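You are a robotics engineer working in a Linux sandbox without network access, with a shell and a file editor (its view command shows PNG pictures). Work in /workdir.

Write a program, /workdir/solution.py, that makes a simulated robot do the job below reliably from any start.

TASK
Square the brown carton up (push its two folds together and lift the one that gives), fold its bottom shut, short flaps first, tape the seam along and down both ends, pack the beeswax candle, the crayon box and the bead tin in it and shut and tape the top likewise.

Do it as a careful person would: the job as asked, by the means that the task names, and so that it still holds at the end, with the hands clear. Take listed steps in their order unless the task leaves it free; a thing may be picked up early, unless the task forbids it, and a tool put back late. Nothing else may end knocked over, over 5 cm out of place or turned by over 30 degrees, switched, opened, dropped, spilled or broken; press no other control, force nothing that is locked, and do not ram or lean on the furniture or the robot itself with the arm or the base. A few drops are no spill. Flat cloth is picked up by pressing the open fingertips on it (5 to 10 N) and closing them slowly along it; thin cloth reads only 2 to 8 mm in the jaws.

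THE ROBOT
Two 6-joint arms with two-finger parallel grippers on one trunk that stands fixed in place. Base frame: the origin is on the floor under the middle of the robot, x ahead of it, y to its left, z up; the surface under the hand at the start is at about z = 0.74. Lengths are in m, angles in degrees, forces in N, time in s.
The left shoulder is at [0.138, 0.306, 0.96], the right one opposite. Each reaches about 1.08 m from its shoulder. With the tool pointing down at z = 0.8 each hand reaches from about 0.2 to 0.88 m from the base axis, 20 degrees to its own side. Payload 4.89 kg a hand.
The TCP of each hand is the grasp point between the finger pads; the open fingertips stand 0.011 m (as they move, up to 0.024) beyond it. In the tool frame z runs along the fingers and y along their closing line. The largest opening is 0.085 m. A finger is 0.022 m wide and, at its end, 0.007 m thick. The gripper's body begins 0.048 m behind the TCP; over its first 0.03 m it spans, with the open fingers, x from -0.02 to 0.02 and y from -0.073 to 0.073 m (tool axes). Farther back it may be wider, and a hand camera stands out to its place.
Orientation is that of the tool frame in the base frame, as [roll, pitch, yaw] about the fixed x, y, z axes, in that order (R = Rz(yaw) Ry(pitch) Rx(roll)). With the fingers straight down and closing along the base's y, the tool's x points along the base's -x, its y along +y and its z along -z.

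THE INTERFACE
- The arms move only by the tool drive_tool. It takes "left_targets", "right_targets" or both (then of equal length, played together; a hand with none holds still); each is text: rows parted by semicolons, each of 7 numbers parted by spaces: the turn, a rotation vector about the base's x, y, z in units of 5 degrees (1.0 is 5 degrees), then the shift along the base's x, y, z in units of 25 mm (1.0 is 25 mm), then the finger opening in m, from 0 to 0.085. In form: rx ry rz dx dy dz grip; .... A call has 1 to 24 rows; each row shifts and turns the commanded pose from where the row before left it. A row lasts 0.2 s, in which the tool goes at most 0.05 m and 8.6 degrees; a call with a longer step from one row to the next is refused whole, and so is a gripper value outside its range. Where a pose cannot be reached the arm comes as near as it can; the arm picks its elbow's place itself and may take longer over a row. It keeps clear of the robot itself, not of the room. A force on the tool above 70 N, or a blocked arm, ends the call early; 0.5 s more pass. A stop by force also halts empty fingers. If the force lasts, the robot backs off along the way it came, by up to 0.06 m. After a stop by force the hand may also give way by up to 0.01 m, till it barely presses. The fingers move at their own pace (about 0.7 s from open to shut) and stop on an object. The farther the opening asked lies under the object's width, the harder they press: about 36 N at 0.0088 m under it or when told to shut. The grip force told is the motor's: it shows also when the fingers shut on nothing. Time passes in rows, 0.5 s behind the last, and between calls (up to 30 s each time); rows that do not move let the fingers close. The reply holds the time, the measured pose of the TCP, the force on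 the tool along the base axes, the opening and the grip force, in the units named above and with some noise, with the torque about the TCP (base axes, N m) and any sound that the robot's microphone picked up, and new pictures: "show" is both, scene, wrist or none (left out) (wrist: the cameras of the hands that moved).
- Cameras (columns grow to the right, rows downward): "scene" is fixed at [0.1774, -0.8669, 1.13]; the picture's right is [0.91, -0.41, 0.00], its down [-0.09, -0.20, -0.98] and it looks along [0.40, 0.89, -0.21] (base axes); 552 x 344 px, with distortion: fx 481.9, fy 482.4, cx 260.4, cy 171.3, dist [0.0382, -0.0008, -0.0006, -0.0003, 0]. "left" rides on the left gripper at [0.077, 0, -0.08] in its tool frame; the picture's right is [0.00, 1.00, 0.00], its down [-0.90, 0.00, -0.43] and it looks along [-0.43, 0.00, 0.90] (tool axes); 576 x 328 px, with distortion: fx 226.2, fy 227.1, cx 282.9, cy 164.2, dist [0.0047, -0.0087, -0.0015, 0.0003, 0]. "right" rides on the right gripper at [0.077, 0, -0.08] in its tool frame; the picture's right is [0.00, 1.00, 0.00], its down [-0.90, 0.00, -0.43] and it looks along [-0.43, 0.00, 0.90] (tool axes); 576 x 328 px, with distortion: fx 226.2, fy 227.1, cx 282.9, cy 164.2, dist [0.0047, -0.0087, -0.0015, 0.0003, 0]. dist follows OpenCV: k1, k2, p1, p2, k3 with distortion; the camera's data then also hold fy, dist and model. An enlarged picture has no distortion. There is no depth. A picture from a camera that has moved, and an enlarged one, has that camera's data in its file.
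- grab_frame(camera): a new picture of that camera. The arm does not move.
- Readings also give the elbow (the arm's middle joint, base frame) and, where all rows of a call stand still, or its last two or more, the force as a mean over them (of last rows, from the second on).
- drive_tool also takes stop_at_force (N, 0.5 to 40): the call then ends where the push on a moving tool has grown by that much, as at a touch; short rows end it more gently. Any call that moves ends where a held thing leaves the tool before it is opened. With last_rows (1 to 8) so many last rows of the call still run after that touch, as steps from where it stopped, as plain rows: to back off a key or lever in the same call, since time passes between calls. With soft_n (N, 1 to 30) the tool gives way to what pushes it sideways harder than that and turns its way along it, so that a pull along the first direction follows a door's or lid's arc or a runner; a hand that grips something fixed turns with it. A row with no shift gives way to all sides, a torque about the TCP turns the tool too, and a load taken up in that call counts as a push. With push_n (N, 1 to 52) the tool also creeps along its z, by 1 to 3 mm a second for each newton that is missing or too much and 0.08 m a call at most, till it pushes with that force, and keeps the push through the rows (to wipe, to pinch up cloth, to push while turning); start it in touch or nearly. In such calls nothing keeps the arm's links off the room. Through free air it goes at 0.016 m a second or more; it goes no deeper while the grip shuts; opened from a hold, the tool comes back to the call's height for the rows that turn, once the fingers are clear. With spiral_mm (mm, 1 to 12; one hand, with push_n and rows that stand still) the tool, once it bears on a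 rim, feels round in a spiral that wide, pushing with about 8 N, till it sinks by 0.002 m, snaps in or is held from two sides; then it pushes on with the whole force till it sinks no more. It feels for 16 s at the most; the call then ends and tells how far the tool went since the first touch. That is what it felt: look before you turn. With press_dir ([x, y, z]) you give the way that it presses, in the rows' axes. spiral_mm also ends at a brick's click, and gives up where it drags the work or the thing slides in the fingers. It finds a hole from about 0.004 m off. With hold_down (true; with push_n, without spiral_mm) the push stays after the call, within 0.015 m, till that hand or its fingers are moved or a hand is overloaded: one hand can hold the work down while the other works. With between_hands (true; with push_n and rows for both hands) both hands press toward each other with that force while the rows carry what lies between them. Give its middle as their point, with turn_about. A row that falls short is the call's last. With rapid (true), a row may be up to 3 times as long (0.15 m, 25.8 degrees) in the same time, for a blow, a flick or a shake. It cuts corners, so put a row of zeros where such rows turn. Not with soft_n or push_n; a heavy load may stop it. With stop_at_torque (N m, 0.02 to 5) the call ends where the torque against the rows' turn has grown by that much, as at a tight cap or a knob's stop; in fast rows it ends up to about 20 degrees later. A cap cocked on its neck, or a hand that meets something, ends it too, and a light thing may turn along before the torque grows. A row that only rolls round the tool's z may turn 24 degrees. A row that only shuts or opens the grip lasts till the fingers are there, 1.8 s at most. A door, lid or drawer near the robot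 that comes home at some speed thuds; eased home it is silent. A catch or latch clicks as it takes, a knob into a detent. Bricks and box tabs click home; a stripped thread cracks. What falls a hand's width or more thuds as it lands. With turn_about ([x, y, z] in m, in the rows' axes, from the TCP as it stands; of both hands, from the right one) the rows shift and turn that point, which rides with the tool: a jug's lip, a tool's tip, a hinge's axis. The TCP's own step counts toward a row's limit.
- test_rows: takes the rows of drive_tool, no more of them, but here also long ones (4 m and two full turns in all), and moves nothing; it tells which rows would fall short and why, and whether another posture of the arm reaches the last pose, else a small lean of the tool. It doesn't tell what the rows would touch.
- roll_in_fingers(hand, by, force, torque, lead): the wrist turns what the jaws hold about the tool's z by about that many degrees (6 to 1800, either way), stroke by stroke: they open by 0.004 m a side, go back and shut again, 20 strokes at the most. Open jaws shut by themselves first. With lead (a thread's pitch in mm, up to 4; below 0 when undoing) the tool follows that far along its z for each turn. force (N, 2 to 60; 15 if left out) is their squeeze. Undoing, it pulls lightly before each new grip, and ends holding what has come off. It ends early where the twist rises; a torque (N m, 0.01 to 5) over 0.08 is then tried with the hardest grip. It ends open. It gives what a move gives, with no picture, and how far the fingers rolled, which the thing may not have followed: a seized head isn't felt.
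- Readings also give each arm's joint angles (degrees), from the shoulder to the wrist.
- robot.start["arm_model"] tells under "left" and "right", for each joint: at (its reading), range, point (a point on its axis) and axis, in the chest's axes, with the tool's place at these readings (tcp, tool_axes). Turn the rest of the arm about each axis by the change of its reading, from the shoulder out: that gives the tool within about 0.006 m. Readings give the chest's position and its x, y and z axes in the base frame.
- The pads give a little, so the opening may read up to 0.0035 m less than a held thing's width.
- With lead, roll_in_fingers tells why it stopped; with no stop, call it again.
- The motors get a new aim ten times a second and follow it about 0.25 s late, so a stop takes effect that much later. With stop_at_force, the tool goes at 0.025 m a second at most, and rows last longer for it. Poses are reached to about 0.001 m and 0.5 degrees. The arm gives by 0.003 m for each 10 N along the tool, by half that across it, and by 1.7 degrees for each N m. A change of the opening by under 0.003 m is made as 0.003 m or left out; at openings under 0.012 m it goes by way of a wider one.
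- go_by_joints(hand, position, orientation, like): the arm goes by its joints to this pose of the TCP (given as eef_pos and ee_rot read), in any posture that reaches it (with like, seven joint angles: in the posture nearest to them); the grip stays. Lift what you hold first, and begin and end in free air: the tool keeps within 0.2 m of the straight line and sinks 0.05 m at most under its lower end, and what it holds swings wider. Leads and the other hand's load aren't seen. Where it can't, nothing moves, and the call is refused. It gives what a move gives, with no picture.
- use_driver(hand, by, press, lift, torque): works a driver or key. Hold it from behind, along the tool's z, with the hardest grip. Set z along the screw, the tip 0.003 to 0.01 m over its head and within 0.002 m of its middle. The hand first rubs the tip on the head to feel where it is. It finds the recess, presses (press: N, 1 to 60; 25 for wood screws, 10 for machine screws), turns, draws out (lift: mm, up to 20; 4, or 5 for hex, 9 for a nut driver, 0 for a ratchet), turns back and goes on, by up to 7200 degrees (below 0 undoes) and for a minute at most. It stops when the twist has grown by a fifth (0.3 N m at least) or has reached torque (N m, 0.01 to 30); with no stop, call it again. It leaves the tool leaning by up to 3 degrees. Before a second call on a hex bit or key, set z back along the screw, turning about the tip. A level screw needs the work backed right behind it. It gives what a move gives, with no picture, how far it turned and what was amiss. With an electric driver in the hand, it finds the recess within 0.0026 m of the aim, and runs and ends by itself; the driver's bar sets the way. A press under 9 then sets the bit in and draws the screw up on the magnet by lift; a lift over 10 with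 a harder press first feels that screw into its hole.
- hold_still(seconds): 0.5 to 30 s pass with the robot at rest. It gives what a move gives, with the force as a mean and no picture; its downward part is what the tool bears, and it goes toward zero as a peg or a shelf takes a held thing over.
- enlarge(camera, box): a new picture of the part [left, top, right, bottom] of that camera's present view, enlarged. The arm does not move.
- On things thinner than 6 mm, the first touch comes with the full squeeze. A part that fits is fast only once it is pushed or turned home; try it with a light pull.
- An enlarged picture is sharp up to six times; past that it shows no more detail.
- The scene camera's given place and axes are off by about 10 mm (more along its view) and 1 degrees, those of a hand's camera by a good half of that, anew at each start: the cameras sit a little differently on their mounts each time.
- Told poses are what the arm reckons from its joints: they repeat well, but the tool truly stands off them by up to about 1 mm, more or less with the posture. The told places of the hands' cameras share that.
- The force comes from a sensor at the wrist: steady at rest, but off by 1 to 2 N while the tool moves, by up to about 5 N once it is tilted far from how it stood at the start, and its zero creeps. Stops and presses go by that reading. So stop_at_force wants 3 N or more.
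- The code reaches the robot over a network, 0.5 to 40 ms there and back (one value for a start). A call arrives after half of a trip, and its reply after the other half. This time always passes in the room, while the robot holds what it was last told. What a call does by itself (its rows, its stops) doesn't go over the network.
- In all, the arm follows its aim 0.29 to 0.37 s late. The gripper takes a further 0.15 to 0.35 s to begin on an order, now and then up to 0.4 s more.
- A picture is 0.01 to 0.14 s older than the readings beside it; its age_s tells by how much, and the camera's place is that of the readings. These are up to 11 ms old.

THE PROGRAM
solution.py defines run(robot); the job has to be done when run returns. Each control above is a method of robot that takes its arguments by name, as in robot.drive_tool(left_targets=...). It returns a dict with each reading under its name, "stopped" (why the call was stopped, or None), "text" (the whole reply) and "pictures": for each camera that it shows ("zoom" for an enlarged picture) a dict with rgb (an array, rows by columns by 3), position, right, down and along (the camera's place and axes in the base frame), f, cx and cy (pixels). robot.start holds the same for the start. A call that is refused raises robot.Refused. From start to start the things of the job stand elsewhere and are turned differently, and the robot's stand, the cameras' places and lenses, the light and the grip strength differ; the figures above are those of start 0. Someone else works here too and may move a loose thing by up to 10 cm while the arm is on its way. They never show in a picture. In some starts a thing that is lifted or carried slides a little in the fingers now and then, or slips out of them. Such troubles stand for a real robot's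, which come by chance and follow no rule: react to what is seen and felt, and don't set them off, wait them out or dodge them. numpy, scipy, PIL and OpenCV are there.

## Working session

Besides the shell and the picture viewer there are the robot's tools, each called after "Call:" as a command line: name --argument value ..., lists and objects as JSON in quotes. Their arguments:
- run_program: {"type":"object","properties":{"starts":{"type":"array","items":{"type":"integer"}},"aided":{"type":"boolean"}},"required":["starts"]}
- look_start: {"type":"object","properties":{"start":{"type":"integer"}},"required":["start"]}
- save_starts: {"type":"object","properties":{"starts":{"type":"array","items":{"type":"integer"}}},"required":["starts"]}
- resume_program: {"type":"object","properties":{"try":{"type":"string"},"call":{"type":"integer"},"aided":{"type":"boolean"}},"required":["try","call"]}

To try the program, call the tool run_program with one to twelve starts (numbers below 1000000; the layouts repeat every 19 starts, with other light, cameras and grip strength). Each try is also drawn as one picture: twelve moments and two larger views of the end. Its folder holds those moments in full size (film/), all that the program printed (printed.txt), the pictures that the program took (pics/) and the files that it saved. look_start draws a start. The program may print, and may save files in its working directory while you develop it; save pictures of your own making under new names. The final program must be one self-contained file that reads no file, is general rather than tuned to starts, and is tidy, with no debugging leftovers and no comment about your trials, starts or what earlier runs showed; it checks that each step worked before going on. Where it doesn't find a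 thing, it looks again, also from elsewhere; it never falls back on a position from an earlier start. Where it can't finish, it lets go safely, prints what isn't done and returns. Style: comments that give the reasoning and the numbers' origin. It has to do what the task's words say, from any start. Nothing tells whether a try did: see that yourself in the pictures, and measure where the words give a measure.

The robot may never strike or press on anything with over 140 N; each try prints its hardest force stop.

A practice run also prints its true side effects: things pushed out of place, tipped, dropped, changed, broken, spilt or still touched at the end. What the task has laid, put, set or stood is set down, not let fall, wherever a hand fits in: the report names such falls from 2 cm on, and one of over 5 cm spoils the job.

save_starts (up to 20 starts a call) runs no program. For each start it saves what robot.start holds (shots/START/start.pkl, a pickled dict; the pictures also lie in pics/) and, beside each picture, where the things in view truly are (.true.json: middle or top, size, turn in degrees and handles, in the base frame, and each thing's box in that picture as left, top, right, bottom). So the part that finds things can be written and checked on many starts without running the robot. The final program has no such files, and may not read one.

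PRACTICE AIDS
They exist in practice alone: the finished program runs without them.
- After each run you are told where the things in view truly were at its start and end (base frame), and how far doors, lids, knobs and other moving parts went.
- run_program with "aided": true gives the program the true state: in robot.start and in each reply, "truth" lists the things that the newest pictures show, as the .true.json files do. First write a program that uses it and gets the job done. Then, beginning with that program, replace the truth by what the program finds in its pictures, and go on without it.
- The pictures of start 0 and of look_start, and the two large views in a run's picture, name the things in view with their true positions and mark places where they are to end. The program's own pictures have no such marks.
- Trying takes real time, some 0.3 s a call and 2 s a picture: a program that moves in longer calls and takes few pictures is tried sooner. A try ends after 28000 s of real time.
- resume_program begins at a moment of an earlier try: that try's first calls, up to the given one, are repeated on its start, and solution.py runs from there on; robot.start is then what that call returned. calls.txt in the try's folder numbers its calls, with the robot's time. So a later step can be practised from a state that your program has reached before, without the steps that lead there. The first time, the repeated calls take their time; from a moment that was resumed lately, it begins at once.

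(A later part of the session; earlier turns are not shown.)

```bash
cd /workdir && cat src/a_*.py src/b_*.py
```

```text
import contextlib
import itertools
import re
from functools import partial

import cv2
import numpy as np
from scipy.spatial.transform import Rotation

X, Y, Z = np.eye(3)
TABLE = 0.74            # height of the work surface, from the robot's description
HANDS = ('left', 'right')
OTHER = {'left': 'right', 'right': 'left'}


class Failed(Exception):
    """A step that could not be finished."""


class OutOfReach(Failed):
    """A hand that has fallen short of its goal."""


class Slipped(Failed):
    """A thing that has left the fingers."""


def unit(v):
    v = np.asarray(v, float)
    return v / np.linalg.norm(v)


def cos(deg):
    return np.cos(np.radians(deg))


def sin(deg):
    return np.sin(np.radians(deg))


def wrap(deg):
    return (deg + 180) % 360 - 180


def heading(v):
    return np.degrees(np.arctan2(v[1], v[0]))


def level(deg):
    """The level unit vector with this heading."""
    return np.array([cos(deg), sin(deg), 0.0])


def turn(axis, deg):
    return Rotation.from_rotvec(unit(axis) * np.radians(deg)).as_matrix()


def ramp(x, low, high):
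    return np.clip((x - low) / (high - low), 0, 1)


def tool(z, x):
    """Tool orientation with the fingers along z and the camera's side towards x."""
    z = unit(z)
    x = unit(x - z * (x @ z))
    return np.column_stack([x, np.cross(z, x), z])


def leaning(towards, deg):
    """Fingers down, their tips swung by deg to a level direction; the camera is on the other side."""
    return tool(sin(deg) * towards - cos(deg) * Z, -towards)


def placed(pose, points):
    """Points of a thing that stands at pose = (x, y, heading), in the base frame."""
    c, s = cos(pose[2]), sin(pose[2])
    return np.asarray(points) @ np.array([[c, s, 0], [-s, c, 0], [0, 0, 1]]) + [pose[0], pose[1], TABLE]


def all_placed(poses, points):
    """The same for many poses at once."""
    turns = Rotation.from_euler('z', poses[:, 2:], degrees=True).as_matrix()
    return np.einsum('fij,nj->fni', turns, points) + (poses * [1, 1, 0] + TABLE * Z)[:, None]


def box(xs, ys, zs):
    return np.array(list(itertools.product(xs, ys, zs)), float)


def drum(x, y, radius, zs):
    return np.array([[x + radius * cos(a), y + radius * sin(a), z] for a in range(0, 360, 10) for z in zs])


# ---------------------------------------------------------------- the arms
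# Link lengths, offsets and joint ranges are those of robot.start['arm_model'].

SIDE = {'left': 1, 'right': -1}
BASE = {hand: np.array([0.06, 0.42 * side, 0.96]) for hand, side in SIDE.items()}


def tip(opening):
    """How far the fingertips stand beyond the TCP; they swing forward as they shut."""
    return np.interp(opening, (0, 0.03, 0.05, 0.07, 0.085), (0.024, 0.0235, 0.021, 0.016, 0.011))


def posture(hand, p, R):
    """The arm at a tool pose, or at a stack of them.

    Returns how many degrees it keeps from its joints' ends, from full stretch and from a straight
    wrist (below 0: out of reach), the last joint's angle, and ten points along the arm from the wrist back.
    """
    def dot(a, b):
        return (a * b).sum(axis=-1)

    def flat_unit(angle):
        return np.stack([np.cos(angle), np.sin(angle), 0 * angle], axis=-1)

    side, x, z = -SIDE[hand], R[..., 0], R[..., 2]
    wrist = p - 0.242 * z
    w = wrist - BASE[hand]
    radius = np.hypot(w[..., 0], w[..., 1])
    pan = np.arctan2(w[..., 1], w[..., 0]) - side * np.arcsin(0.134 / np.maximum(radius, 0.134))
    out, across = flat_unit(pan), flat_unit(pan + np.pi / 2)
    link = np.cross(z, across) + 1e-9
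    link /= np.linalg.norm(link, axis=-1, keepdims=True)
    r, h = dot(w - 0.1 * link, out), (w - 0.1 * link)[..., 2]
    bend = (r * r + h * h - 0.425 ** 2 - 0.392 ** 2) / (2 * 0.425 * 0.392)
    elbow = np.arccos(np.clip(bend, -1, 1))
    shoulder = np.arctan2(r, h) - np.arctan2(0.392 * np.sin(elbow), 0.425 + 0.392 * np.cos(elbow))
    pitch = (np.degrees(shoulder + elbow - np.arctan2(-link[..., 2], dot(link, out))) + 76) % 360 - 76
    swing = np.degrees(np.arccos(np.clip(side * dot(z, across), -1, 1)))
    roll = np.degrees(np.arctan2(dot(np.cross(x, link), z), -dot(link, x)))
    elbow = np.degrees(elbow) - 100 * np.maximum(bend - 1, 0)
    spare = np.min([elbow - 10, 2 * (158 - elbow), 400 * (radius - 0.17), pitch + 60, 267 - pitch,
                    swing - 5, 175 - swing, 172 - np.abs(roll)], axis=0)
    offset, upper = side * 0.134 * across, 0.425 * (np.sin(shoulder)[..., None] * out + np.cos(shoulder)[..., None] * Z)
    forearm_end = wrist - 0.1 * link - offset
    balls = [wrist, wrist - 0.1 * link] + [forearm_end + (BASE[hand] + upper - forearm_end) * k for k in (0, 0.3, 0.6)]
    balls += [BASE[hand] + offset + upper * k for k in (1, 0.66, 0.33, 0)] + [BASE[hand] + 0 * upper]
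    return spare, roll, np.stack(balls, axis=-2)


def slack(hand, p, R):
    return posture(hand, p, R)[0]


def between(a, b, share):
    rotation = Rotation.from_matrix(b[1] @ a[1].T).as_rotvec()
    return a[0] + (b[0] - a[0]) * share, Rotation.from_rotvec(rotation * share).as_matrix() @ a[1]


def apart(a, b):
    """Distance and angle between two poses."""
    return np.linalg.norm(b[0] - a[0]), np.degrees(Rotation.from_matrix(b[1] @ a[1].T).magnitude())


def even_way(hand, a, b):
    """Rows on the straight way from a to b along which the last joint turns evenly, not through its end."""
    first, last = (posture(hand, *pose[:2])[1] for pose in (a, b))
    axis = np.cross(a[1][:, 2], b[1][:, 2])
    swing = np.degrees(np.arctan2(np.linalg.norm(axis), a[1][:, 2] @ b[1][:, 2]))
    way = [a]
    for share in np.arange(1, 13) / 12:
        p, R = a[0] + (b[0] - a[0]) * share, turn(axis + 1e-12, swing * share) @ a[1]
        way.append((p, R @ turn(Z, first + (last - first) * share - posture(hand, p, R)[1])))
    steps = np.cumsum([0] + [max(d / 0.045, angle / 8, 1e-6) for d, angle in map(apart, way, way[1:])])
    marks = np.interp(np.linspace(0, steps[-1], int(steps[-1] * 1.05) + 2)[1:-1], steps, range(13))
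    return [(*between(way[int(m)], way[int(m) + 1], m % 1), b[2]) for m in marks] + [b]


class Arms:
    """Moves the hands through goals (position, orientation, opening) given in the base frame."""

    def __init__(self, robot):
        self.robot, self.reading = robot, robot.start
        self.aim = {hand: (*self.pose(hand), 0.085) for hand in HANDS}
        self.loads = {}         # for a hand that carries something: that thing, and the pose that puts it back
        self.rips = 0           # how often tape has been heard to come off the roll

    def pose(self, hand):
        return (np.array(self.reading[hand + '_eef_pos']),
                Rotation.from_euler('xyz', self.reading[hand + '_ee_rot'], degrees=True).as_matrix())

    def force(self, hand):
        return np.array(self.reading[hand + '_ft_force'])

    def width(self, hand):
        return self.reading[hand + '_gripper_width']

    def holds(self, hand):
        return self.width(hand) > self.aim[hand][2] + 0.002

    def take_pose(self, hand):
        self.aim[hand] = (*self.pose(hand), self.aim[hand][2])

    def move(self, speed=0.045, spin=8.0, rest=0, **named):
        """Take the named hands through their goals in step, at most speed (m) and spin (degrees) a row.

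        Other named arguments go to drive_tool. Returns True if the move ended at a touch. The robot also
        stops when a hand leaves a thing that it merely pressed; then the move is taken up again.
        """
        goals = {hand: named.pop(hand) for hand in HANDS if hand in named}
        goals = {hand: g if isinstance(g, list) else [g] for hand, g in goals.items()}
        count = max(map(len, goals.values()))
        left = [{hand: g[min(k, len(g) - 1)] for hand, g in goals.items()} for k in range(count)]
        left += left[-1:] * rest
        while left:
            rows, now = [], {hand: self.aim[hand] for hand in goals}
            for k, goal in enumerate(left):
                steps = max(max(d / speed, angle / spin) for d, angle in (apart(now[h], goal[h]) for h in goals))
                steps = max(1, int(np.ceil(steps - 1e-6)))
                rows += [(k + (i == steps), {h: (*between(now[h], goal[h], i / steps), goal[h][2]) for h in goals})
                         for i in range(1, steps + 1)]
                now = goal
            rows = rows[:24]
            stopped = self.drive([row for _, row in rows], named)
            if stopped and self.loads:
                self.reading = self.robot.hold_still(seconds=0.5)       # empty fingers shut meanwhile
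            for hand, (thing, _) in self.loads.items():
                if not self.holds(hand):
                    raise Slipped(f'the {thing.name} has slipped out of the fingers')
            if not stopped:
                left = left[rows[-1][0]:]
            elif 'as much as was asked' in stopped:
                return True
            elif 'left the tool' not in stopped:
                raise Failed(stopped)
            else:
                row = re.search(r'row (\d+)', stopped)
                left = left[min(rows[int(row[1]) - 1 if row else -1][0], len(left) - 1):]

    def drive(self, rows, options):
        texts = {}
        for hand in rows[0]:
            lines = []
            for row in rows:
                (p0, R0, _), (p, R, opening) = self.aim[hand], row[hand]
                step = np.r_[np.degrees(Rotation.from_matrix(R @ R0.T).as_rotvec()) / 5, (p - p0) / 0.025, opening]
                lines.append(' '.join(f'{v:.5f}' for v in step))
                self.aim[hand] = row[hand]
            texts[hand + '_targets'] = '; '.join(lines)
        self.reading = self.robot.drive_tool(**texts, **options)
        self.rips += len(re.findall(r'\brip\b', self.reading['text']))
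        if self.reading['stopped']:         # a stop sets both hands' aims to where they are
            for hand in HANDS:
                self.take_pose(hand)
            return self.reading['stopped']
        short = [hand for hand in rows[0] if hand + ' hand out of reach' in self.reading['text'] and self.off_aim(hand)]
        for hand in short:
            self.take_pose(hand)
        if short:
            raise OutOfReach(f'the {short[0]} hand does not reach its goal')

    def off_aim(self, hand):
        distance, angle = apart(self.pose(hand), self.aim[hand])
        return distance > 0.004 or angle > 1.5

    def travel(self, **goals):
        """Take the hands through free air, where they may have to turn far.

        An arm that gives way to the other one falls short, and goes on from there.
        """
        for attempts_left in (2, 1, 0):
            try:
                return self.move(**{hand: even_way(hand, self.aim[hand], goals[hand]) for hand in goals})
            except OutOfReach:
                if not attempts_left:
                    raise

    def set_opening(self, hand, opening):
        self.move(**{hand: (*self.aim[hand][:2], opening)}, rest=1)

    def rise(self, hand, height, speed=0.03):
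        """Go straight up to this height over the table, or as far up as the arm reaches."""
        p, R, opening = self.aim[hand]
        by = max(np.linspace(max(TABLE + height - p[2], 0), 0, 12), key=lambda h: min(slack(hand, p + h * Z, R), 4))
        self.move(speed, **{hand: (p + by * Z, R, opening)})
```

```bash
cd /workdir && cat src/c_*.py src/d_*.py
```

```text
# ---------------------------------------------------------------- pictures

class Camera:
    """A hand camera: its white balance, and how far it sits from its told place (shift, then turn, in its own axes)."""
    SPREAD = [0.008, 0.008, 0.015, 0.012, 0.012, 0.012]     # that error as the robot's description gives it, m and rad

    def __init__(self, picture):
        self.error = np.zeros(6)
        # The table fills much of the first picture; its red and blue are 0.82 and 0.87 of its green.
        rgb = cv2.GaussianBlur(picture['rgb'].astype(np.float32), (0, 0), 1) + 8
        red, green, blue = rgb.transpose(2, 0, 1)
        table = (green > 1.1 * red) & (green > blue) & (green > 60)
        self.gains = np.ones(3, np.float32)
        if table.mean() > 0.03:
            self.gains[::2] = 0.82 / np.median((red / green)[table]), 0.87 / np.median((blue / green)[table])


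class View:
    """One picture, freed of distortion and colour cast, with its colours sorted into classes."""

    def __init__(self, picture, camera):
        self.camera = camera
        self.told = np.array(picture['position']), np.column_stack([picture[k] for k in ('right', 'down', 'along')])
        self.lens = np.array([[picture['f'], 0, picture['cx']],
                              [0, picture.get('fy', picture['f']), picture['cy']], [0, 0, 1]])
        rgb = picture['rgb'].astype(np.float32)
        free = np.ones(rgb.shape[:2], np.float32)
        if picture.get('dist') is not None:
            rgb, free = (cv2.undistort(m, self.lens, np.array(picture['dist'], float)) for m in (rgb, free))
        self.rgb = rgb * camera.gains
        # The camera's own fingers come into the picture from below, no farther than 6 degrees
        # under its axis; there, whatever is near to black is taken for them.
        soft = cv2.GaussianBlur(self.rgb, (0, 0), 0.8)
        self.light = np.percentile(soft[..., 1], 75)
        below = np.arange(len(rgb))[:, None] > picture['cy'] + 0.09 * picture['f']
        grey = np.ptp(soft, axis=2) < 0.15 * self.light
        own = below & grey & (soft.max(axis=2) < 0.42 * self.light)
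        own = cv2.morphologyEx(np.uint8(own), cv2.MORPH_OPEN, np.ones((5, 5), np.uint8))
        self.free = (cv2.dilate(own, np.ones((17, 17), np.uint8)) == 0) & (free > 0.99)
        # Classes by the logarithms of red and blue over green, which shade leaves nearly as they are.
        r, g, b = np.log(soft + 8).transpose(2, 0, 1)
        u, v, bright = r - g, b - g, soft[..., 1] / self.light
        self.colour = {
            'green': ramp(-u, 0.05, 0.14) * ramp(-v, -0.03, 0.05),
            'tan': ramp(u, 0.05, 0.15) * ramp(-v, 0.1, 0.2) * ramp(-u, -0.7, -0.55),
            'blue': ramp(v - u, 0.2, 0.35) * ramp(-u, 0.04, 0.1) * ramp(v, 0.05, 0.15),
            'purple': ramp(v, 0.1, 0.2) * ramp(u, 0.03, 0.1) * ramp(v - u, -0.03, 0.03),
            'yellow': ramp(u, 0.03, 0.1) * np.maximum(ramp(-v - 1.6 * u, 0.05, 0.3) * ramp(bright, 0.45, 0.7),
                                                      ramp(-v - 1.6 * u, 0.65, 0.95)),      # in the light, or in the shade
            'white': ramp(-np.hypot(u - 0.04, v + 0.04), -0.22, -0.15) * ramp(bright, 0.45, 0.65),
        }

    def pose(self):
        (place, axes), error = self.told, self.camera.error
        return place + axes @ error[:3], axes @ Rotation.from_rotvec(error[3:]).as_matrix()

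    def project(self, points):
        place, axes = self.pose()
        seen = (np.asarray(points) - place) @ axes @ self.lens.T
        return seen[..., :2] / np.maximum(seen[..., 2:], 0.005)

    def read(self, layer, pixels):
        """A layer's values at these pixels (rows by columns by 2), zero outside the picture."""
        pixels = np.clip(pixels, -9, 9999).astype(np.float32)
        return cv2.remap(layer.astype(np.float32), pixels, None, cv2.INTER_LINEAR)


STEP = 0.005    # cell size of the plans in which things are sought


def plan(views, height, middle, half, colours):
    """The colours that the views show on a level plane: 1 there, -1 not there, 0 unseen."""
    offsets = np.arange(-half, half + STEP / 2, STEP)
    x, y = np.meshgrid(middle[0] + offsets, middle[1] + offsets)
    cells = np.dstack([x, y, np.full_like(x, TABLE + height)])
    total, layers = 1e-3, dict.fromkeys(colours, 0)
    for view in views:
        pixels = view.project(cells)
        weight = view.read(view.free, pixels) * (0.4 / np.linalg.norm(cells - view.pose()[0], axis=2)) ** 4
        total = total + weight
        for name in layers:
            layers[name] = layers[name] + weight * (2 * view.read(view.colour[name], pixels) - 1)
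    return cells, {name: np.float32(layer / total) for name, layer in layers.items()}


def search(views, thing, middle, radius, headings):
    """The pose at which the plan looks most like the thing's patches of colour, and how well (0 to 1)."""
    cells, layers = plan(views, thing.top, middle, radius + thing.reach, {p[0] for p in thing.patches})
    n = int(thing.reach / STEP)
    x, y = np.meshgrid(*[np.arange(-n, n + 1) * STEP] * 2)
    within = np.linalg.norm(cells[..., :2] - middle[:2], axis=2) <= radius
    best = -np.inf, None
    for angle in headings:
        u, v = cos(angle) * x + sin(angle) * y, cos(angle) * y - sin(angle) * x
        score = 0
        for colour, weight, shape in thing.patches:
            mask = np.float32(shape(u, v))
            score = score + weight * cv2.filter2D(layers[colour], -1, mask / mask.sum())
        score = np.where(within, score, -1)
        at = np.unravel_index(score.argmax(), score.shape)
        if score[at] > best[0]:
            best = score[at], np.array([*cells[at][:2], angle])
    return best[1], best[0]


def outline(view, solids):
    """Points on the outline that convex solids make in a view, as (corner, corner, share, solid)."""
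    corners = [view.project(s) for s in solids]
    hulls = [cv2.convexHull(np.float32(c), returnPoints=False)[:, 0] for c in corners]
    first = np.cumsum([0] + [len(s) for s in solids])
    rows = []
    for k, hull in enumerate(hulls):
        for a, b in zip(hull, np.roll(hull, -1)):
            n = int(np.clip(np.linalg.norm(corners[k][a] - corners[k][b]) / 4, 1, 100))
            rows += [(first[k] + a, first[k] + b, (i + 0.5) / n, k) for i in range(n)]
    a, b, share, solid = np.array(rows).T
    a, b, solid, share = a.astype(int), b.astype(int), solid.astype(int), share[:, None]
    points = np.concatenate(solids)
    pixels, along = view.project(points[a] * (1 - share) + points[b] * share), np.concatenate(corners)
    along = along[b] - along[a]
    outward = along[:, ::-1] * [1, -1] / np.maximum(np.linalg.norm(along, axis=1, keepdims=True), 1e-9)
    covered = np.zeros(view.free.shape, np.uint8)
    for c, hull in zip(corners, hulls):
        cv2.fillConvexPoly(covered, np.int32(np.clip(c[hull], -1e5, 1e5) * 16), 1, shift=4)
    keep = view.read(covered, (pixels + 2.5 * outward)[None])[0] < 0.5
    for side in (-3, 3):
        keep &= view.read(view.free, (pixels + side * outward)[None])[0] > 0.99
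    return a[keep], b[keep], share[keep], solid[keep], pixels[keep], outward[keep]


def sweep(views, model, numbers, radius):
    """The numbers with that place and heading at which a model's outline best parts tan from other colours."""
    solids, middle = [s for s, _ in model(numbers)], np.array([*numbers[:2], 0])
    offsets = np.arange(-radius, radius + 0.005, 0.01)
    moves = box(offsets, offsets, range(-30, 31, 6))
    turns = Rotation.from_euler('z', moves[:, 2:], degrees=True).as_matrix()
    points, score = np.concatenate(solids) - middle, -np.linalg.norm(moves * [1, 1, 0.002], axis=1)
    for view in views:
        a, b, share, _, _, outward = (column[::3] for column in outline(view, solids))
        if len(a):
            edge = points[a] * (1 - share) + points[b] * share
            pixels = view.project(np.einsum('fij,nj->fni', turns, edge) + (middle + moves * [1, 1, 0])[:, None])
            inside, outside = (view.read(view.colour['tan'], pixels + side * outward) for side in (-6, 6))
            score = score + ((inside - outside) * view.read(view.free, pixels + 6 * outward)).sum(axis=1)
    return np.r_[numbers[:3] + moves[score.argmax()], numbers[3:]]


def fit(views, model, start, spread, reaches=(10, 6, 3, 2)):
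    """Move a model till its outline lies on the edges in the views.

    model(numbers) gives convex solids, each with the mix of red, green and blue that is higher
    inside it than around it. spread tells how far each number may well be off at the start.
    Returns the numbers and the share of the outline that is confirmed.
    """
    numbers, spread = np.array(start, float), np.array(spread, float)
    mixes = [tuple(mix) for _, mix in model(numbers)]
    layers = [{mix: cv2.GaussianBlur(v.rgb @ np.float32(mix), (0, 0), 0.8) / v.light for mix in set(mixes)}
              for v in views]
    for reach in reaches:
        solids, edges = [s for s, _ in model(numbers)], []
        steps = np.arange(-reach - 1, reach + 1.01, 0.25)
        for view, layer in zip(views, layers):
            a, b, share, solid, pixels, outward = outline(view, solids)
            if not len(a):
                continue
            across = pixels[:, None] + steps[:, None] * outward[:, None]
            values = {mix: view.read(layer[mix], across) for mix in layer}
            values = np.array([values[mixes[k]][i] for i, k in enumerate(solid)])
            fall = (values[:, :-8] - values[:, 8:]) * (view.read(view.free, across)[:, 4:-4] > 0.99)
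            peak = (fall * np.exp(-0.5 * (steps[4:-4] / reach) ** 2)).argmax(axis=1)
            near = np.abs(np.arange(fall.shape[1]) - peak[:, None]) <= 6
            strength = fall[np.arange(len(peak)), peak]
            mass = np.maximum(fall - 0.7 * strength[:, None], 0) * near + 1e-9
            offset = (mass * steps[4:-4]).sum(axis=1) / mass.sum(axis=1)
            edges.append((view, a, b, share, pixels + offset[:, None] * outward, outward, ramp(strength, 0.03, 0.1)))
        if not edges:
            return numbers, 0.0

        def gaps(trial):
            points = np.concatenate([s for s, _ in model(trial)])
            return np.concatenate([((view.project(points[a] * (1 - share) + points[b] * share) - found)
                                    * outward).sum(axis=1) for view, a, b, share, found, outward, _ in edges])

        weight = np.concatenate([e[-1] for e in edges])
        for _ in range(4):
            gap = gaps(numbers)
            slopes = np.column_stack([(gaps(numbers + 0.01 * d) - gap) / 0.01 for d in np.diag(spread)])
            trust = weight / (1 + (gap / (0.3 * reach)) ** 2)
            normal = slopes.T @ (trust[:, None] * slopes) + np.eye(len(spread))
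            numbers -= spread * np.linalg.solve(normal, slopes.T @ (trust * gap) + (numbers - start) / spread)
    return numbers, np.mean(weight * (np.abs(gaps(numbers)) < 1.5))


def tape_contrast(view, frame, point, normal):
    """How much more orange than the card beside it each half of the 0.048 wide tape is at a point; 0 if it is hidden."""
    points = placed(frame, point + np.outer((-0.016, -0.011, 0.011, 0.016, -0.037, -0.032, 0.032, 0.037), Y))
    pixels = view.project(points)[None]
    if view.read(view.free, pixels).min() < 0.99 or unit(view.pose()[0] - points[0]) @ turn(Z, frame[2]) @ normal < 0.3:
        return np.zeros(2)
    orange = np.log(view.read(cv2.GaussianBlur(view.rgb, (0, 0), 1), pixels)[0] + 8) @ [1, 0, -1]
    on_tape, beside = orange.reshape(2, 2, 2).mean(axis=2)
    return on_tape - beside

# ---------------------------------------------------------------- the things
# Sizes are in m, in each thing's own frame, with z from the table top.

# Mixes of red, green and blue for fit().
WARM, COLD, LIGHT, AMBER, SUNNY, VIOLET = (1, -1, 0), (-0.7, -0.3, 1), (0, 1, 0), (0.6, 0, -1), (0, 1, -1), (0, -1, 1)


def rectangle(x, y, rim=0.0):
    """A rectangle of these half sizes, or else the band of width rim around it."""
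    if rim:
        return lambda u, v: rectangle(x + rim, y + rim)(u, v) & ~rectangle(x, y)(u, v)
    return lambda u, v: (np.abs(u) < x) & (np.abs(v) < y)


def ring(inner, outer, x=0.0, y=0.0):
    return lambda u, v: (np.hypot(u - x, v - y) >= inner) & (np.hypot(u - x, v - y) < outer)


class Thing:
    """What a thing looks like: patches of colour at the height of its top, and solids."""

    def __init__(self, name, top, reach, patches, solids, headings=(0,), width=None):
        self.name, self.top, self.reach, self.width = name, top, reach, width
        self.patches, self.solids, self.headings = patches, solids, headings

    def model(self, pose):
        """A fourth number of the pose, if there is one, is the height that the thing stands on."""
        return [(placed(pose, solid + sum(pose[3:]) * Z), mix) for solid, mix in self.solids]


# The flat carton: x runs from its left fold to its right one. The flaps are 4 mm narrower than the walls.
FLAT = Thing('flat carton', 0.01, 0.25,
             [('tan', 0.6, rectangle(0.18, 0.12)), ('green', 0.4, rectangle(0.19, 0.13, 0.02))],
             [(box((-0.1865, 0.1865), (-0.05, 0.05), (0.001, 0.009)), WARM),
              (box((-0.182, 0.182), (-0.1255, 0.1255), (0.001, 0.011)), WARM)], range(-180, 0, 5))

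# The tape gun lies on its side: x runs from the handle's end to the roller, the roll is to the left.
GUN = Thing('tape gun', 0.05, 0.17,
            [('blue', 0.35, ring(0, 0.034, 0.036, 0.011)), ('tan', 0.25, ring(0.04, 0.051, 0.036, 0.011)),
             ('blue', 0.4, lambda u, v: rectangle(0.055, 0.009)(u + 0.092, v + 0.0175))],
            [(box((-0.153, -0.03), (-0.028, -0.007), (0.012, 0.046)), COLD),
             (drum(0.036, 0.011, 0.038, (0.054,)), COLD)], range(-180, 180, 6), width=0.022)

# On its other side it shows the metal plate, which leaves an arc of the roll to be seen; the handle's end is down.
GUN_FLIPPED = Thing('tape gun', 0.045, 0.17,
                    [('tan', 0.35, lambda u, v: ring(0.04, 0.051, 0.036, -0.011)(u, v) & (v < -0.03)),
                     ('green', -0.15, lambda u, v: rectangle(0.05, 0.02)(u - 0.02, v)),
                     ('blue', 0.5, lambda u, v: rectangle(0.05, 0.009)(u + 0.097, v - 0.0185))],
                    [(box((-0.153, -0.04), (0.008, 0.029), (0.004, 0.038)) @ turn(Y, 4) + 0.007 * Z, COLD)],
                    range(-180, 180, 6), width=0.022)

# Or it stands on the rim of its roll and the end of its handle, which slopes by 21 degrees; the plate is to the right.
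GUN_ON_EDGE = Thing('tape gun', 0.06, 0.17,
                    [('tan', 0.5, lambda u, v: rectangle(0.04, 0.02)(u - 0.04, v)),
                     ('blue', 0.5, lambda u, v: rectangle(0.05, 0.014)(u + 0.085, v))],
                    [(box((0, 0.123), (-0.017, 0.017), (0, 0.021)) @ turn(Y, 21) - 0.14 * X, COLD),
                     (drum(0, 0, 0.052, (-0.025, 0.025)) @ turn(X, 90) + [0.04, 0, 0.052], WARM)],
                    range(-180, 180, 6), width=0.034)

GUN_BODY = [box((-0.153, 0), (-0.029, -0.006), (0,)), drum(0.036, 0.011, 0.052, (0,)),
            np.r_[drum(0.141, -0.048, 0.013, (0,)), drum(0.06, -0.01, 0.03, (0,))]]       # seen from above

BOARD = 0.008   # thickness of the board that the three things lie on
CANDLE = Thing('beeswax candle', BOARD + 0.035, 0.05,
               [('yellow', 0.5, ring(0, 0.023)), ('yellow', -0.5, ring(0.031, 0.043))],
               [(drum(0, 0, 0.025, (0, 0.035)), SUNNY)], width=0.05)
CRAYONS = Thing('crayon box', BOARD + 0.03, 0.07,
                [('white', 0.5, rectangle(0.041, 0.023)), ('white', -0.5, rectangle(0.046, 0.029, 0.012))],
                [(box((-0.0425, 0.0425), (-0.025, 0.025), (0.03,)), LIGHT)], range(0, 180, 6), width=0.05)
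TIN = Thing('bead tin', BOARD + 0.03, 0.05,
            [('purple', 0.5, ring(0, 0.025)), ('purple', -0.5, ring(0.036, 0.048))],
            [(drum(0, 0, 0.027, (0, 0.03)), VIOLET)], width=0.054)
GOODS = CANDLE, CRAYONS, TIN


def fallen(thing, colour, mix, solid):
    """One of the goods as it lies after a fall, where it shows a rectangle of one colour from above."""
    x, y, top = solid.max(axis=0)
    return Thing(thing.name, 0.8 * top, thing.reach, [(colour, 0.5, rectangle(x - 0.002, y - 0.002)),
                                                      (colour, -0.5, rectangle(x + 0.004, y + 0.004, 0.012))],
                 [(solid, mix)], range(0, 180, 10), width=2 * y)


# The ways that each thing may lie. The round ones may roll on their sides; the crayon box is blue but for its label.
LIES = {GUN: (GUN, GUN_FLIPPED, GUN_ON_EDGE),
        CANDLE: (CANDLE, fallen(CANDLE, 'yellow', SUNNY, drum(-0.025, 0, 0.025, (-0.0175, 0.0175)) @ turn(Y, -90))),
        TIN: (TIN, fallen(TIN, 'purple', VIOLET, drum(-0.027, 0, 0.027, (-0.015, 0.015)) @ turn(Y, -90))),
        CRAYONS: (CRAYONS, *(fallen(CRAYONS, 'blue', COLD, box((-0.0425, 0.0425), (-y, y), (0, z)))
                             for y, z in ((0.025, 0.03), (0.015, 0.05))))}

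# The leaflet's foot: x points to its back. It is an A3 sheet that leans back by 27 degrees.
LEAFLET = Thing('leaflet', 0.0, 0.27,
                [('white', 0.5, lambda u, v: rectangle(0.015, 0.205)(u - 0.018, v)),
                 ('white', -0.5, lambda u, v: rectangle(0.015, 0.205, 0.03)(u - 0.018, v) & (u < 0.02))],
                [], range(-80, 81, 4))
FLAT_OUTLINE = np.array([[x, y, 0] for x in np.linspace(-0.1865, 0.1865, 13) for y in np.linspace(-0.1255, 0.1255, 9)
                         if abs(x) > 0.18 or abs(y) > 0.12])


# The carton: its flaps hinge 0.1117 and 0.0767 from its middle and are 0.075 long. The long flaps'
# hinges (the rim) lie 0.101 apart, the short flaps' 4 mm inside that at either end.
HALF_LENGTH, HALF_WIDTH = 0.1117, 0.0767
RIM = {'bottom': 0.177, 'top': 0.103}       # its height when that end is up
FOOT = box((-0.114, 0, 0.114), (-0.0785, 0.0785), (0,))


def standing(end):
    """Model of the carton with this end up: pose, skew, and the left, right, near and far flaps' angles."""
    def model(numbers):
        solids = [box((-0.114, 0.114), (-0.0785, 0.0785), (0.002, RIM[end]))]
        for inward, angle in zip((-Y, Y, X, -X), numbers[4:]):
            out, half, drop = (HALF_WIDTH, 0.107, 0) if inward[1] else (HALF_LENGTH, 0.072, 0.004)
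            axes = [np.cross(Z, inward), sin(angle) * inward + cos(angle) * Z, sin(angle) * Z - cos(angle) * inward]
            solids.append(box((-half, half), (0, 0.075), (-0.0015, 0.002)) @ axes + (RIM[end] - drop) * Z - out * inward)
        return [(placed(numbers, s + s[:, 1:2] * sin(numbers[3]) * X), WARM) for s in solids]
    return model


def lying(far):
    """Model of the carton on a short wall, reaching from 0.126 before its walls' middle to far behind it."""
    def model(numbers):
        solid = box((-0.126, far), (-0.0785, 0.0785), (0.001, 0.226))
        return [(placed(numbers, solid + solid[:, 2:] * (sin(numbers[3]) * Y + (cos(numbers[3]) - 1) * Z)), WARM)]
    return model


# For each state of the carton: its model, the height to look at, the model's further numbers, and their spread.
# Lying open it leans over by its own weight; folded long flaps spring back half way.
STATES = {'squared': (lying(0.126), 0.13, [19], [5]), 'on its end': (lying(0.0555), 0.13, [0], [2])}
for _end in RIM:
    STATES[_end + ' open'] = standing(_end), RIM[_end] - 0.02, [0, 0, 0, 0, 0], [3, 5, 5, 5, 5]
    STATES[_end + ' folded'] = standing(_end), RIM[_end] - 0.02, [0, 48, 46, 87, 87], [2, 6, 6, 1, 1]
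    STATES[_end + ' shut'] = standing(_end), RIM[_end] - 0.02, [0, 90, 90, 90, 90], [2, 1, 1, 1, 1]
```

```bash
cd /workdir && cat src/e_*.py src/f_*.py src/g_*.py
```

```text
# ---------------------------------------------------------------- finding things

SURE = 0.62     # recognise() gives 0.7 to 1 for a thing that is there, and up to 0.6 for its look-alikes


class Eyes:
    """Takes the hands' cameras to where they see a thing, and measures it."""

    def __init__(self, robot, arms):
        self.robot, self.arms = robot, arms
        self.cameras = {hand: Camera(robot.start['pictures'][hand]) for hand in HANDS}
        self.first = [View(robot.start['pictures'][hand], self.cameras[hand]) for hand in HANDS]

    def look(self, hand):
        if self.arms.off_aim(hand) and np.linalg.norm(self.arms.force(hand)) < 3:
            self.arms.take_pose(hand)       # the aim has drifted at a stop
        return View(self.robot.grab_frame(camera=hand)['pictures'][hand], self.cameras[hand])

    @staticmethod
    def viewpoint(hand, pose, height, distance, facing, lean=0.0):
        """A pose from which the part of the picture above the fingers shows a place from this distance."""
        target = np.array([pose[0], pose[1], TABLE + height]) - 0.02 * level(facing)
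        inward = np.cross((target - BASE[hand]) * [1, 1, 0], Z)
        options = []
        for extra in range(0, 61, 5):       # a far place is seen at a slant
            R = turn(inward, extra) @ leaning(level(facing), lean)
            options.append((target - (distance - 0.08) * R[:, 2], R, 0.085))
        return max(options, key=lambda o: min(slack(hand, *o[:2]), 15))

    def survey(self):
        """Find the carton, the gun and the goods, and look at them from all sides; returns the views and the places."""
        views, self.first = self.first, []      # a second survey begins afresh: a thing may have been moved
        starts = {hand: np.array(self.robot.start[hand + '_eef_pos']) for hand in HANDS}
        facing = heading(np.cross(starts['left'] - starts['right'], Z))
        for shift in (-0.04 * X, 0.12 * X, 0.2 * Y, -0.2 * Y):
            self.arms.travel(**{hand: self.viewpoint(hand, starts[hand] + shift, 0, 0.5, facing) for hand in HANDS})
            views += [self.look(hand) for hand in HANDS]
            found = {t: search(views, t, sum(starts.values()) / 2, 0.75, t.headings) for t in (FLAT, GUN, TIN)}
            if all(score > 0.45 for _, score in found.values()):
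                break
        else:
            raise Failed('the carton, the tape gun and the goods are not all to be seen')
        flat, gun, tin = (found[t][0] for t in (FLAT, GUN, TIN))
        goods = search(views, CRAYONS, tin, 0.2, CRAYONS.headings)[0]
        facing = heading(goods - gun) - 90
        for turned, lean in ((60, 10), (-60, 0)):
            self.arms.travel(left=self.viewpoint('left', 0.6 * goods + 0.4 * flat, 0, 0.42, facing - turned, lean),
                             right=self.viewpoint('right', 0.65 * gun + 0.35 * flat, 0, 0.42, facing + turned, lean))
            views += [self.look(hand) for hand in HANDS]
        self.arms.travel(left=self.viewpoint('left', goods, 0.03, 0.3, facing),
                         right=self.viewpoint('right', gun - 0.03 * level(gun[2]), 0.03, 0.33, facing))
        views += [self.look(hand) for hand in HANDS]
        self.arms.travel(left=self.viewpoint('left', flat, 0, 0.4, facing))
        views.append(self.look('left'))
        places = {thing: search(views, thing, near, 0.05, thing.headings)[0] for thing, near in ((FLAT, flat), (GUN, gun))}
        places.update({thing: np.r_[search(views, thing, goods, 0.2, thing.headings)[0], BOARD] for thing in GOODS})
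        return views, self.calibrate(views, places)

    def calibrate(self, views, places):
        """Find where the cameras truly sit, and the things' exact places, from the things' known sizes."""
        def all_places(numbers):
            return {thing: np.r_[place, places[thing][3:]] for thing, place in zip(places, numbers[12:].reshape(-1, 3))}

        def scene(numbers):
            for camera, error in zip(self.cameras.values(), numbers[:12].reshape(2, 6)):
                camera.error = error
            return [solid for thing, place in all_places(numbers).items() for solid in thing.model(place)]

        start = np.concatenate([np.zeros(12)] + [place[:3] for place in places.values()])
        numbers, confirmed = fit(views, scene, start, Camera.SPREAD * 2 + [0.02, 0.02, 8] * len(places), (16, 12, 9, 6, 4, 3, 2))
        log('calibrated', confirmed, numbers[:12], list(all_places(numbers).values()))
        if confirmed < 0.7:
            raise Failed('the pictures do not agree on where the things are')
        return all_places(numbers)

    @staticmethod
    def measure(views, thing, near):
        """A thing's place, if it is within some 15 mm of this one, and the share of its outline that is confirmed."""
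        place, confirmed = fit(views, thing.model, near, (0.02, 0.02, 8, 0.005)[:len(near)], (16, 10, 6, 3, 2))
        log('measure', thing.name, place, place - near, confirmed)
        return place, confirmed

    def recognise(self, view, thing, near):
        """The way that a thing lies within 0.25 of a place, where exactly, and how sure that is (0 to 1)."""
        options = []
        for lie in LIES[thing]:
            rough, likeness = search([view], lie, near, 0.25, lie.headings)
            place, confirmed = self.measure([view], lie, np.r_[rough, near[3:]])
            options.append((lie, place, 0.7 * likeness + 0.3 * confirmed))
        log('recognise', thing.name, [o[1:] for o in options])
        return max(options, key=lambda option: option[2])

    def locate(self, thing, hand, near):
        """Look at a thing from right above. If it has been moved or has fallen, it is sought all around.

        Returns the way that it lies, its place and the view.
        """
        spots = [near[:3] + shift for shift in (0 * X, -0.1 * X, 0.12 * X, 0.25 * Y, -0.25 * Y)]
        for _ in range(8):
            spot = spots.pop(0)
            self.arms.travel(**{hand: self.viewpoint(hand, spot, 0, 0.48, heading(spot - BASE[hand]))})
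            view = self.look(hand)
            lie, place, sure = self.recognise(view, thing, np.r_[spot, near[3:]])
            if sure > SURE and np.linalg.norm((place[:3] - spot)[:2]) < 0.06:
                return lie, place, view
            if sure > SURE:
                spots.insert(0, place[:3])
            if not spots:
                break
        raise Failed(f'the {thing.name} is not to be seen')

    def look_aslant(self, frame, height, distance=0.43, lean=22):
        """Pictures of a place from its left and its right near corner, by the hands that are free."""
        hands = [hand for hand in HANDS if hand not in self.arms.loads]
        self.arms.travel(**{hand: self.viewpoint(hand, frame, height, distance, frame[2] - 55 * SIDE[hand], lean)
                            for hand in hands})
        return [self.look(hand) for hand in hands]


# ---------------------------------------------------------------- room to work

class Room:
    """The table as a map of what is free, and how easily the arms can take a pose over it."""
    LOW = 0.06      # the height of all that lies about: the gun is the thickest thing, 0.058

    def __init__(self, views, flat, gun):
        # A spot is free if any one picture shows the table there, or if the carton or the gun lies on it.
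        self.cells = plan([], 0, flat, 0.9, ())[0]
        free = np.zeros(self.cells.shape[:2], np.uint8)
        for view in views:
            free |= view.read(view.colour['green'] * view.free, view.project(self.cells)) > 0.6
        self.draw(free, placed(flat, FLAT_OUTLINE * 1.02), 1)
        for solid in GUN_BODY:
            self.draw(free, placed(gun, (solid[:, None] + drum(0, 0, 0.015, (0,))).reshape(-1, 3)), 1)
        free = cv2.morphologyEx(free, cv2.MORPH_OPEN, np.ones((2, 2), np.uint8))
        free = cv2.morphologyEx(free, cv2.MORPH_CLOSE, np.ones((3, 3), np.uint8))
        labels = cv2.connectedComponents(free)[1]
        free = np.uint8(labels == labels[len(free) // 2, len(free) // 2])
        table = cv2.fillConvexPoly(np.zeros_like(free), cv2.convexHull(cv2.findNonZero(free)), 1)
        self.to_edge = self.distances(table)
        self.free = free | (self.to_edge < 0.015)
        self.mark_gun(gun)
        leaflet, score = search(views, LEAFLET, flat, 0.55, LEAFLET.headings)
        self.leaflet = leaflet if score > 0.45 else None

    def mark_gun(self, pose):
        """Enter where the gun lies; None takes it off the map."""
        free = self.free.copy()
        for solid in GUN_BODY if pose is not None else ():
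            self.draw(free, placed(pose, solid), 0)
        self.to_things = self.distances(free)

    @staticmethod
    def distances(inside):
        inside = np.uint8(inside)
        return STEP * (cv2.distanceTransform(inside, cv2.DIST_L2, 5) - cv2.distanceTransform(1 - inside, cv2.DIST_L2, 5))

    def index(self, points):
        return np.int32(np.clip(np.round((points[..., :2] - self.cells[0, 0, :2]) / STEP), 0, len(self.cells) - 1))

    def draw(self, layer, points, value):
        cv2.fillConvexPoly(layer, cv2.convexHull(self.index(points)), value)

    def lookup(self, layer, points):
        index = self.index(points)
        return layer[index[..., 1], index[..., 0]]

    def gaps(self, points, low=LOW):
        """How far these points are from the leaflet and from the low things on the table."""
        height = points[..., 2] - TABLE
        beside, above = self.lookup(self.to_things, points), height - low
        gaps = np.where(above > 0, np.hypot(np.maximum(beside, 0), above), beside)
        if self.leaflet is not None:
            u, v, _ = np.moveaxis((points - [*self.leaflet[:2], 0]) @ turn(Z, self.leaflet[2]), -1, 0)
            out = np.array([sin(27) * height - cos(27) * u, np.abs(v) - 0.21, height - 0.265, u - 0.2])
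            gaps = np.minimum(gaps, np.linalg.norm(np.maximum(out, 0), axis=0) + np.minimum(out.max(axis=0), 0))
        return gaps

    def ease(self, frames, why=None, load=None, gaps=None, **ways):
        """For each frame (x, y, heading), how easily the hands take these poses, given in that frame.

        1 stands for 15 degrees to spare in every joint and 15 mm around the arms; below 0 it can't be done.
        """
        frames = np.atleast_2d(frames)
        turns = Rotation.from_euler('z', frames[:, 2:], degrees=True).as_matrix()
        scores, arms = {}, []
        for hand, way in ways.items():
            p = all_placed(frames, [g[0] for g in way])
            R = turns[:, None] @ np.array([g[1] for g in way])
            spare, _, arm = posture(hand, p, R)
            own = np.array([gripper(g[2]) + (load if load and hand == 'right' else []) for g in way])
            balls = np.concatenate([p[:, :, None] + np.einsum('fnij,nkj->fnki', R, own[..., :3]), arm], axis=2)
            radii = np.r_[own[0, :, 3], [0.06] * 3, [0.05] * 2, 0.105, 0.08, 0.08, 0.085, 0.095]     # the last five with the robot's own margin
            arms.append((balls, radii))
            x, y, z = np.moveaxis(balls[:, :, :-7], -1, 0)
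            trunk = np.minimum(np.hypot(x, y) - 0.08, np.hypot(np.maximum(x - 0.15, 0), np.maximum(z - 0.8, 0)))
            scores[hand + ' reach'] = spare / 15
            scores[hand + ' things'] = ((gaps or self.gaps)(balls) - radii).min(axis=2) / 0.015
            scores[hand + ' table'] = (balls[:, :, 4:, 2] - TABLE - radii[4:]).min(axis=2) / 0.015
            scores[hand + ' trunk'] = (trunk - radii[:-7]).min(axis=2) / 0.015
            scores[hand + ' itself'] = between_balls(balls[:, :, :-9], radii[:-9], balls[:, :, -4:], radii[-4:]) / 0.015
        if len(arms) == 2:
            (left, left_radii), (right, right_radii) = arms
            scores['arms'] = np.minimum(between_balls(left[:, :, -10:], left_radii[-10:], right, right_radii),
                                        between_balls(left, left_radii, right[:, :, -10:], right_radii[-10:])) / 0.015
        if why is not None: why.update({k: v[0] for k, v in scores.items()})
        return np.min([score.min(axis=1) for score in scores.values()], axis=0)


def gripper(opening):
    """Balls (x, y, z, radius) in the tool frame that stand for fingertips, knuckles, body and camera."""
    y = opening / 2
    return [(0, side * at, z, r) for at, z, r in ((y + 0.003, tip(opening) - 0.008, 0.012), (0.3 * y + 0.042, -0.05, 0.02))
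            for side in (1, -1)] + [(-0.01, 0, -0.1, 0.045), (0, 0, -0.17, 0.045), (0.08, 0, -0.1, 0.028)]


def between_balls(a, a_radii, b, b_radii):
    return (np.linalg.norm(a[..., None, :] - b[..., None, :, :], axis=-1) - a_radii[:, None] - b_radii).min(axis=(-1, -2))


# ---------------------------------------------------------------- where the hands go
# Poses are (position, orientation, opening) in the carton's frame: x along the seam and away from
# the robot, y to the left, z from the table top.


def on(frame, pose):
    """A pose, or a list of them, taken from a frame (x, y, heading) to the base frame."""
    if isinstance(pose, list):
        return [on(frame, p) for p in pose]
    return placed(frame, pose[0]), turn(Z, frame[2]) @ pose[1], pose[2]


def shifted(pose, by):
    return pose[0] + by, pose[1], pose[2]


def fingertips(point, R, opening):
    """The pose that puts the middle between the fingertips at a point."""
    return np.asarray(point, float) - tip(opening) * R[:, 2], R, opening


def at_fold(hand, angle, squeeze, lap=0.003, lean=0.0):
    """A hand's two fingers against a fold of the carton, which rests on its lowest hinge at y = 0.

    The wall from that hinge to the fold (0.22 on the left, 0.15 on the right) has risen by angle.
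    The fingers stand squeeze too close, and reach down past the fold by lap.
    """
    side = SIDE[hand]
    wall = 0.22 if hand == 'left' else 0.15
    R = leaning(-side * Y, lean)
    point = np.array([0, side * wall * cos(angle), 0.0035 + wall * sin(angle)])
    point += (0.0123 - squeeze) * R[:, 0] + lap * R[:, 2]      # half a finger's width and half the board
    if angle > 45:                          # a steep wall meets the leaning fingers' tips before their sides
        point += side * Y * max(lap, 0) * sin(max(lean + angle - 90, 0))
    point[2] = max(point[2], 0.0005 + 0.011 * sin(lean))
    return fingertips(point, R, 0.05)


def at_wall(hand, height, slope, gap):
    """A hand's two fingers on the middle of a long wall; slope turns both hands about the line between them."""
    inward, along = -SIDE[hand] * Y, sin(slope) * X - cos(slope) * Z
    R = tool(cos(40) * inward + sin(40) * along, sin(40) * inward - cos(40) * along)
    return fingertips(height * Z - (0.0785 + gap) * inward - 0.011 * R[:, 0], R, 0.07)


def on_flap(hinge, inward, angle, radius, R, opening, off=0.0):
    """Fingertips on the outside of a flap that has been folded inward by angle, radius from its hinge."""
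    normal = sin(angle) * Z - cos(angle) * inward
    off += 0.0015 + 0.011 * abs(normal @ R[:, 0]) + 0.007 * abs(normal @ R[:, 1]) / (2 if opening else 1)    # half a board, half a finger
    return fingertips(hinge + radius * (sin(angle) * inward + cos(angle) * Z) + off * normal, R, opening)


def on_far_flap(rim, angle, off=0.0):
    """The right hand, wide open along the seam: its far finger folds the far short flap."""
    pose = on_flap(np.array([HALF_LENGTH, -0.018, rim - 0.004]), -X, angle, np.interp(angle, (0, 90), (0.06, 0.066)),
                   leaning(Y, 0), 0.085, off)
    return shifted(pose, -0.046 * X)


def on_near_flap(rim, angle, off=0.0, turned=0.0):
    return on_flap(np.array([-HALF_LENGTH, -0.012, rim - 0.004]), X, angle, np.interp(angle, (0, 90), (0.06, 0.04)),
                   leaning(level(turned), np.interp(angle, (0, 90), (20, 40))), 0.0, off)


def on_long_flap(hand, rim, angle, lean, off=0.0, turned=0.0):
    side = SIDE[hand]
    return on_flap(np.array([0, side * HALF_WIDTH, rim]), -side * Y, angle, np.interp(angle, (0, 90), (0.062, 0.048)),
                   leaning(level(-side * (90 - turned)), lean), 0.0, off)


# How the hand holds the gun: where along the handle, how high over its middle, and the fingers' slant towards
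# its nose. It is taken close to the roll. Lifted, it sags till the handle's end bears on the hand, 6 degrees on.
TAKEN, HELD = np.array([-0.052, 0, 35]), np.array([-0.052, 0, 41])
ROLLER = np.array([0.141, -0.048, 0.029])


def at_gun(hold):
    """The hand at the handle, in the frame of the lying gun."""
    return np.array([hold[0], -0.0175, 0.029 + hold[1]]), leaning(X, hold[2]), 0.0


def gun_in_hand(hand_pose, hold):
    """Model of the held gun's tape: the roll, and the length that runs from there round the roller."""
    p, R, _ = at_gun(hold)
    edges = 0.005, 0.053
    solids = drum(0.036, 0.011, 0.052, edges), np.r_[drum(*ROLLER[:2], 0.0125, edges), box((0.082,), (0.036,), edges)]
    return [(hand_pose[0] + (solid - p) @ R @ hand_pose[1].T, AMBER) for solid in solids]


def tipping(lie, camera):
    """The hand that takes a fallen gun from above, and the same hand when it has rolled the gun to the right.

    Such a roll takes a flipped gun onto its edge, and from there onto its plate. It goes past the angle
    at which the gun balances, 60 and 20 degrees. The grip is behind the plate's end; camera is its heading.
    """
    R = leaning(level(camera + 180), 0)
    if lie is GUN_FLIPPED:
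        return (np.array([-0.07, 0.0185, 0.028]), R, 0.0), (np.array([-0.07, 0, 0.064]), turn(Y, -8) @ turn(X, 72) @ R, 0.0)
    return (np.array([-0.07, 0, 0.04]), R, 0.0), (np.array([-0.07, 0, 0.046]), turn(X, 45) @ R, 0.0)


def at_goods(lean, off=0.0):
    """The hand at one of the goods, in its frame; the fingertips stay 7 mm over what it stands on."""
    return np.array([off, 0, 0.028]), leaning(X, lean), 0.075


def gun_axes(dive):
    """The gun standing over the seam with its nose pointing away, and down by dive."""
    nose = cos(dive) * X - sin(dive) * Z
    return np.column_stack([nose, np.cross(-Y, nose), -Y])


def with_roller(point, dive, hold=HELD):
    """The right hand's pose that puts the roller's middle at a point."""
    axes, (p, R, opening) = gun_axes(dive), at_gun(hold)
    return point + axes @ (p - ROLLER), axes @ R, opening


def on_seam(x, z, facing, dive, force, hold):
    """The roller pressed on the carton at (x, z), where its face looks away from the robot (0), up (90) or back (180).

    Arm and grip give 0.4 mm a newton along the gun, and 1.5 mm across it.
    """
    normal, lever = cos(facing) * X + sin(facing) * Z, unit(gun_axes(dive) @ (ROLLER - at_gun(hold)[0]))
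    give = 0.0015 * normal - 0.0011 * lever * (lever @ normal)
    return with_roller(np.array([x, 0, z]) + 0.012 * normal - force * give, dive, hold)


def facing_gun(top):
    """The left hand over the near end; its camera looks along the seam, between the open fingers."""
    return fingertips([-0.08, 0.025, top + 0.11], leaning(X, 60), 0.085)


def over_end(top, side, lean):
    """A hand whose camera looks back and down at the far (1) or near (-1) end wall, between the open fingers."""
    R = leaning(-side * X, -lean)
    camera = np.array([side * 0.114, 0, top - 0.03]) + 0.23 * (side * sin(33) * X + cos(33) * Z)
    return camera - R @ [0.077, 0, -0.08], R, 0.085


def on_both_flaps(top, lean):
    """The left hand with a finger on each long flap, at the near end."""
    return fingertips([-0.08, 0, top + 0.011 * sin(lean)], leaning(X, lean), 0.07)


def beside_seam(top, towards):
    """The left hand, shut, on the left long flap and clear of the gun's track."""
    return fingertips([0.06, 0.025, top + 0.011 * sin(45)], leaning(level(towards), 45), 0.0)
```

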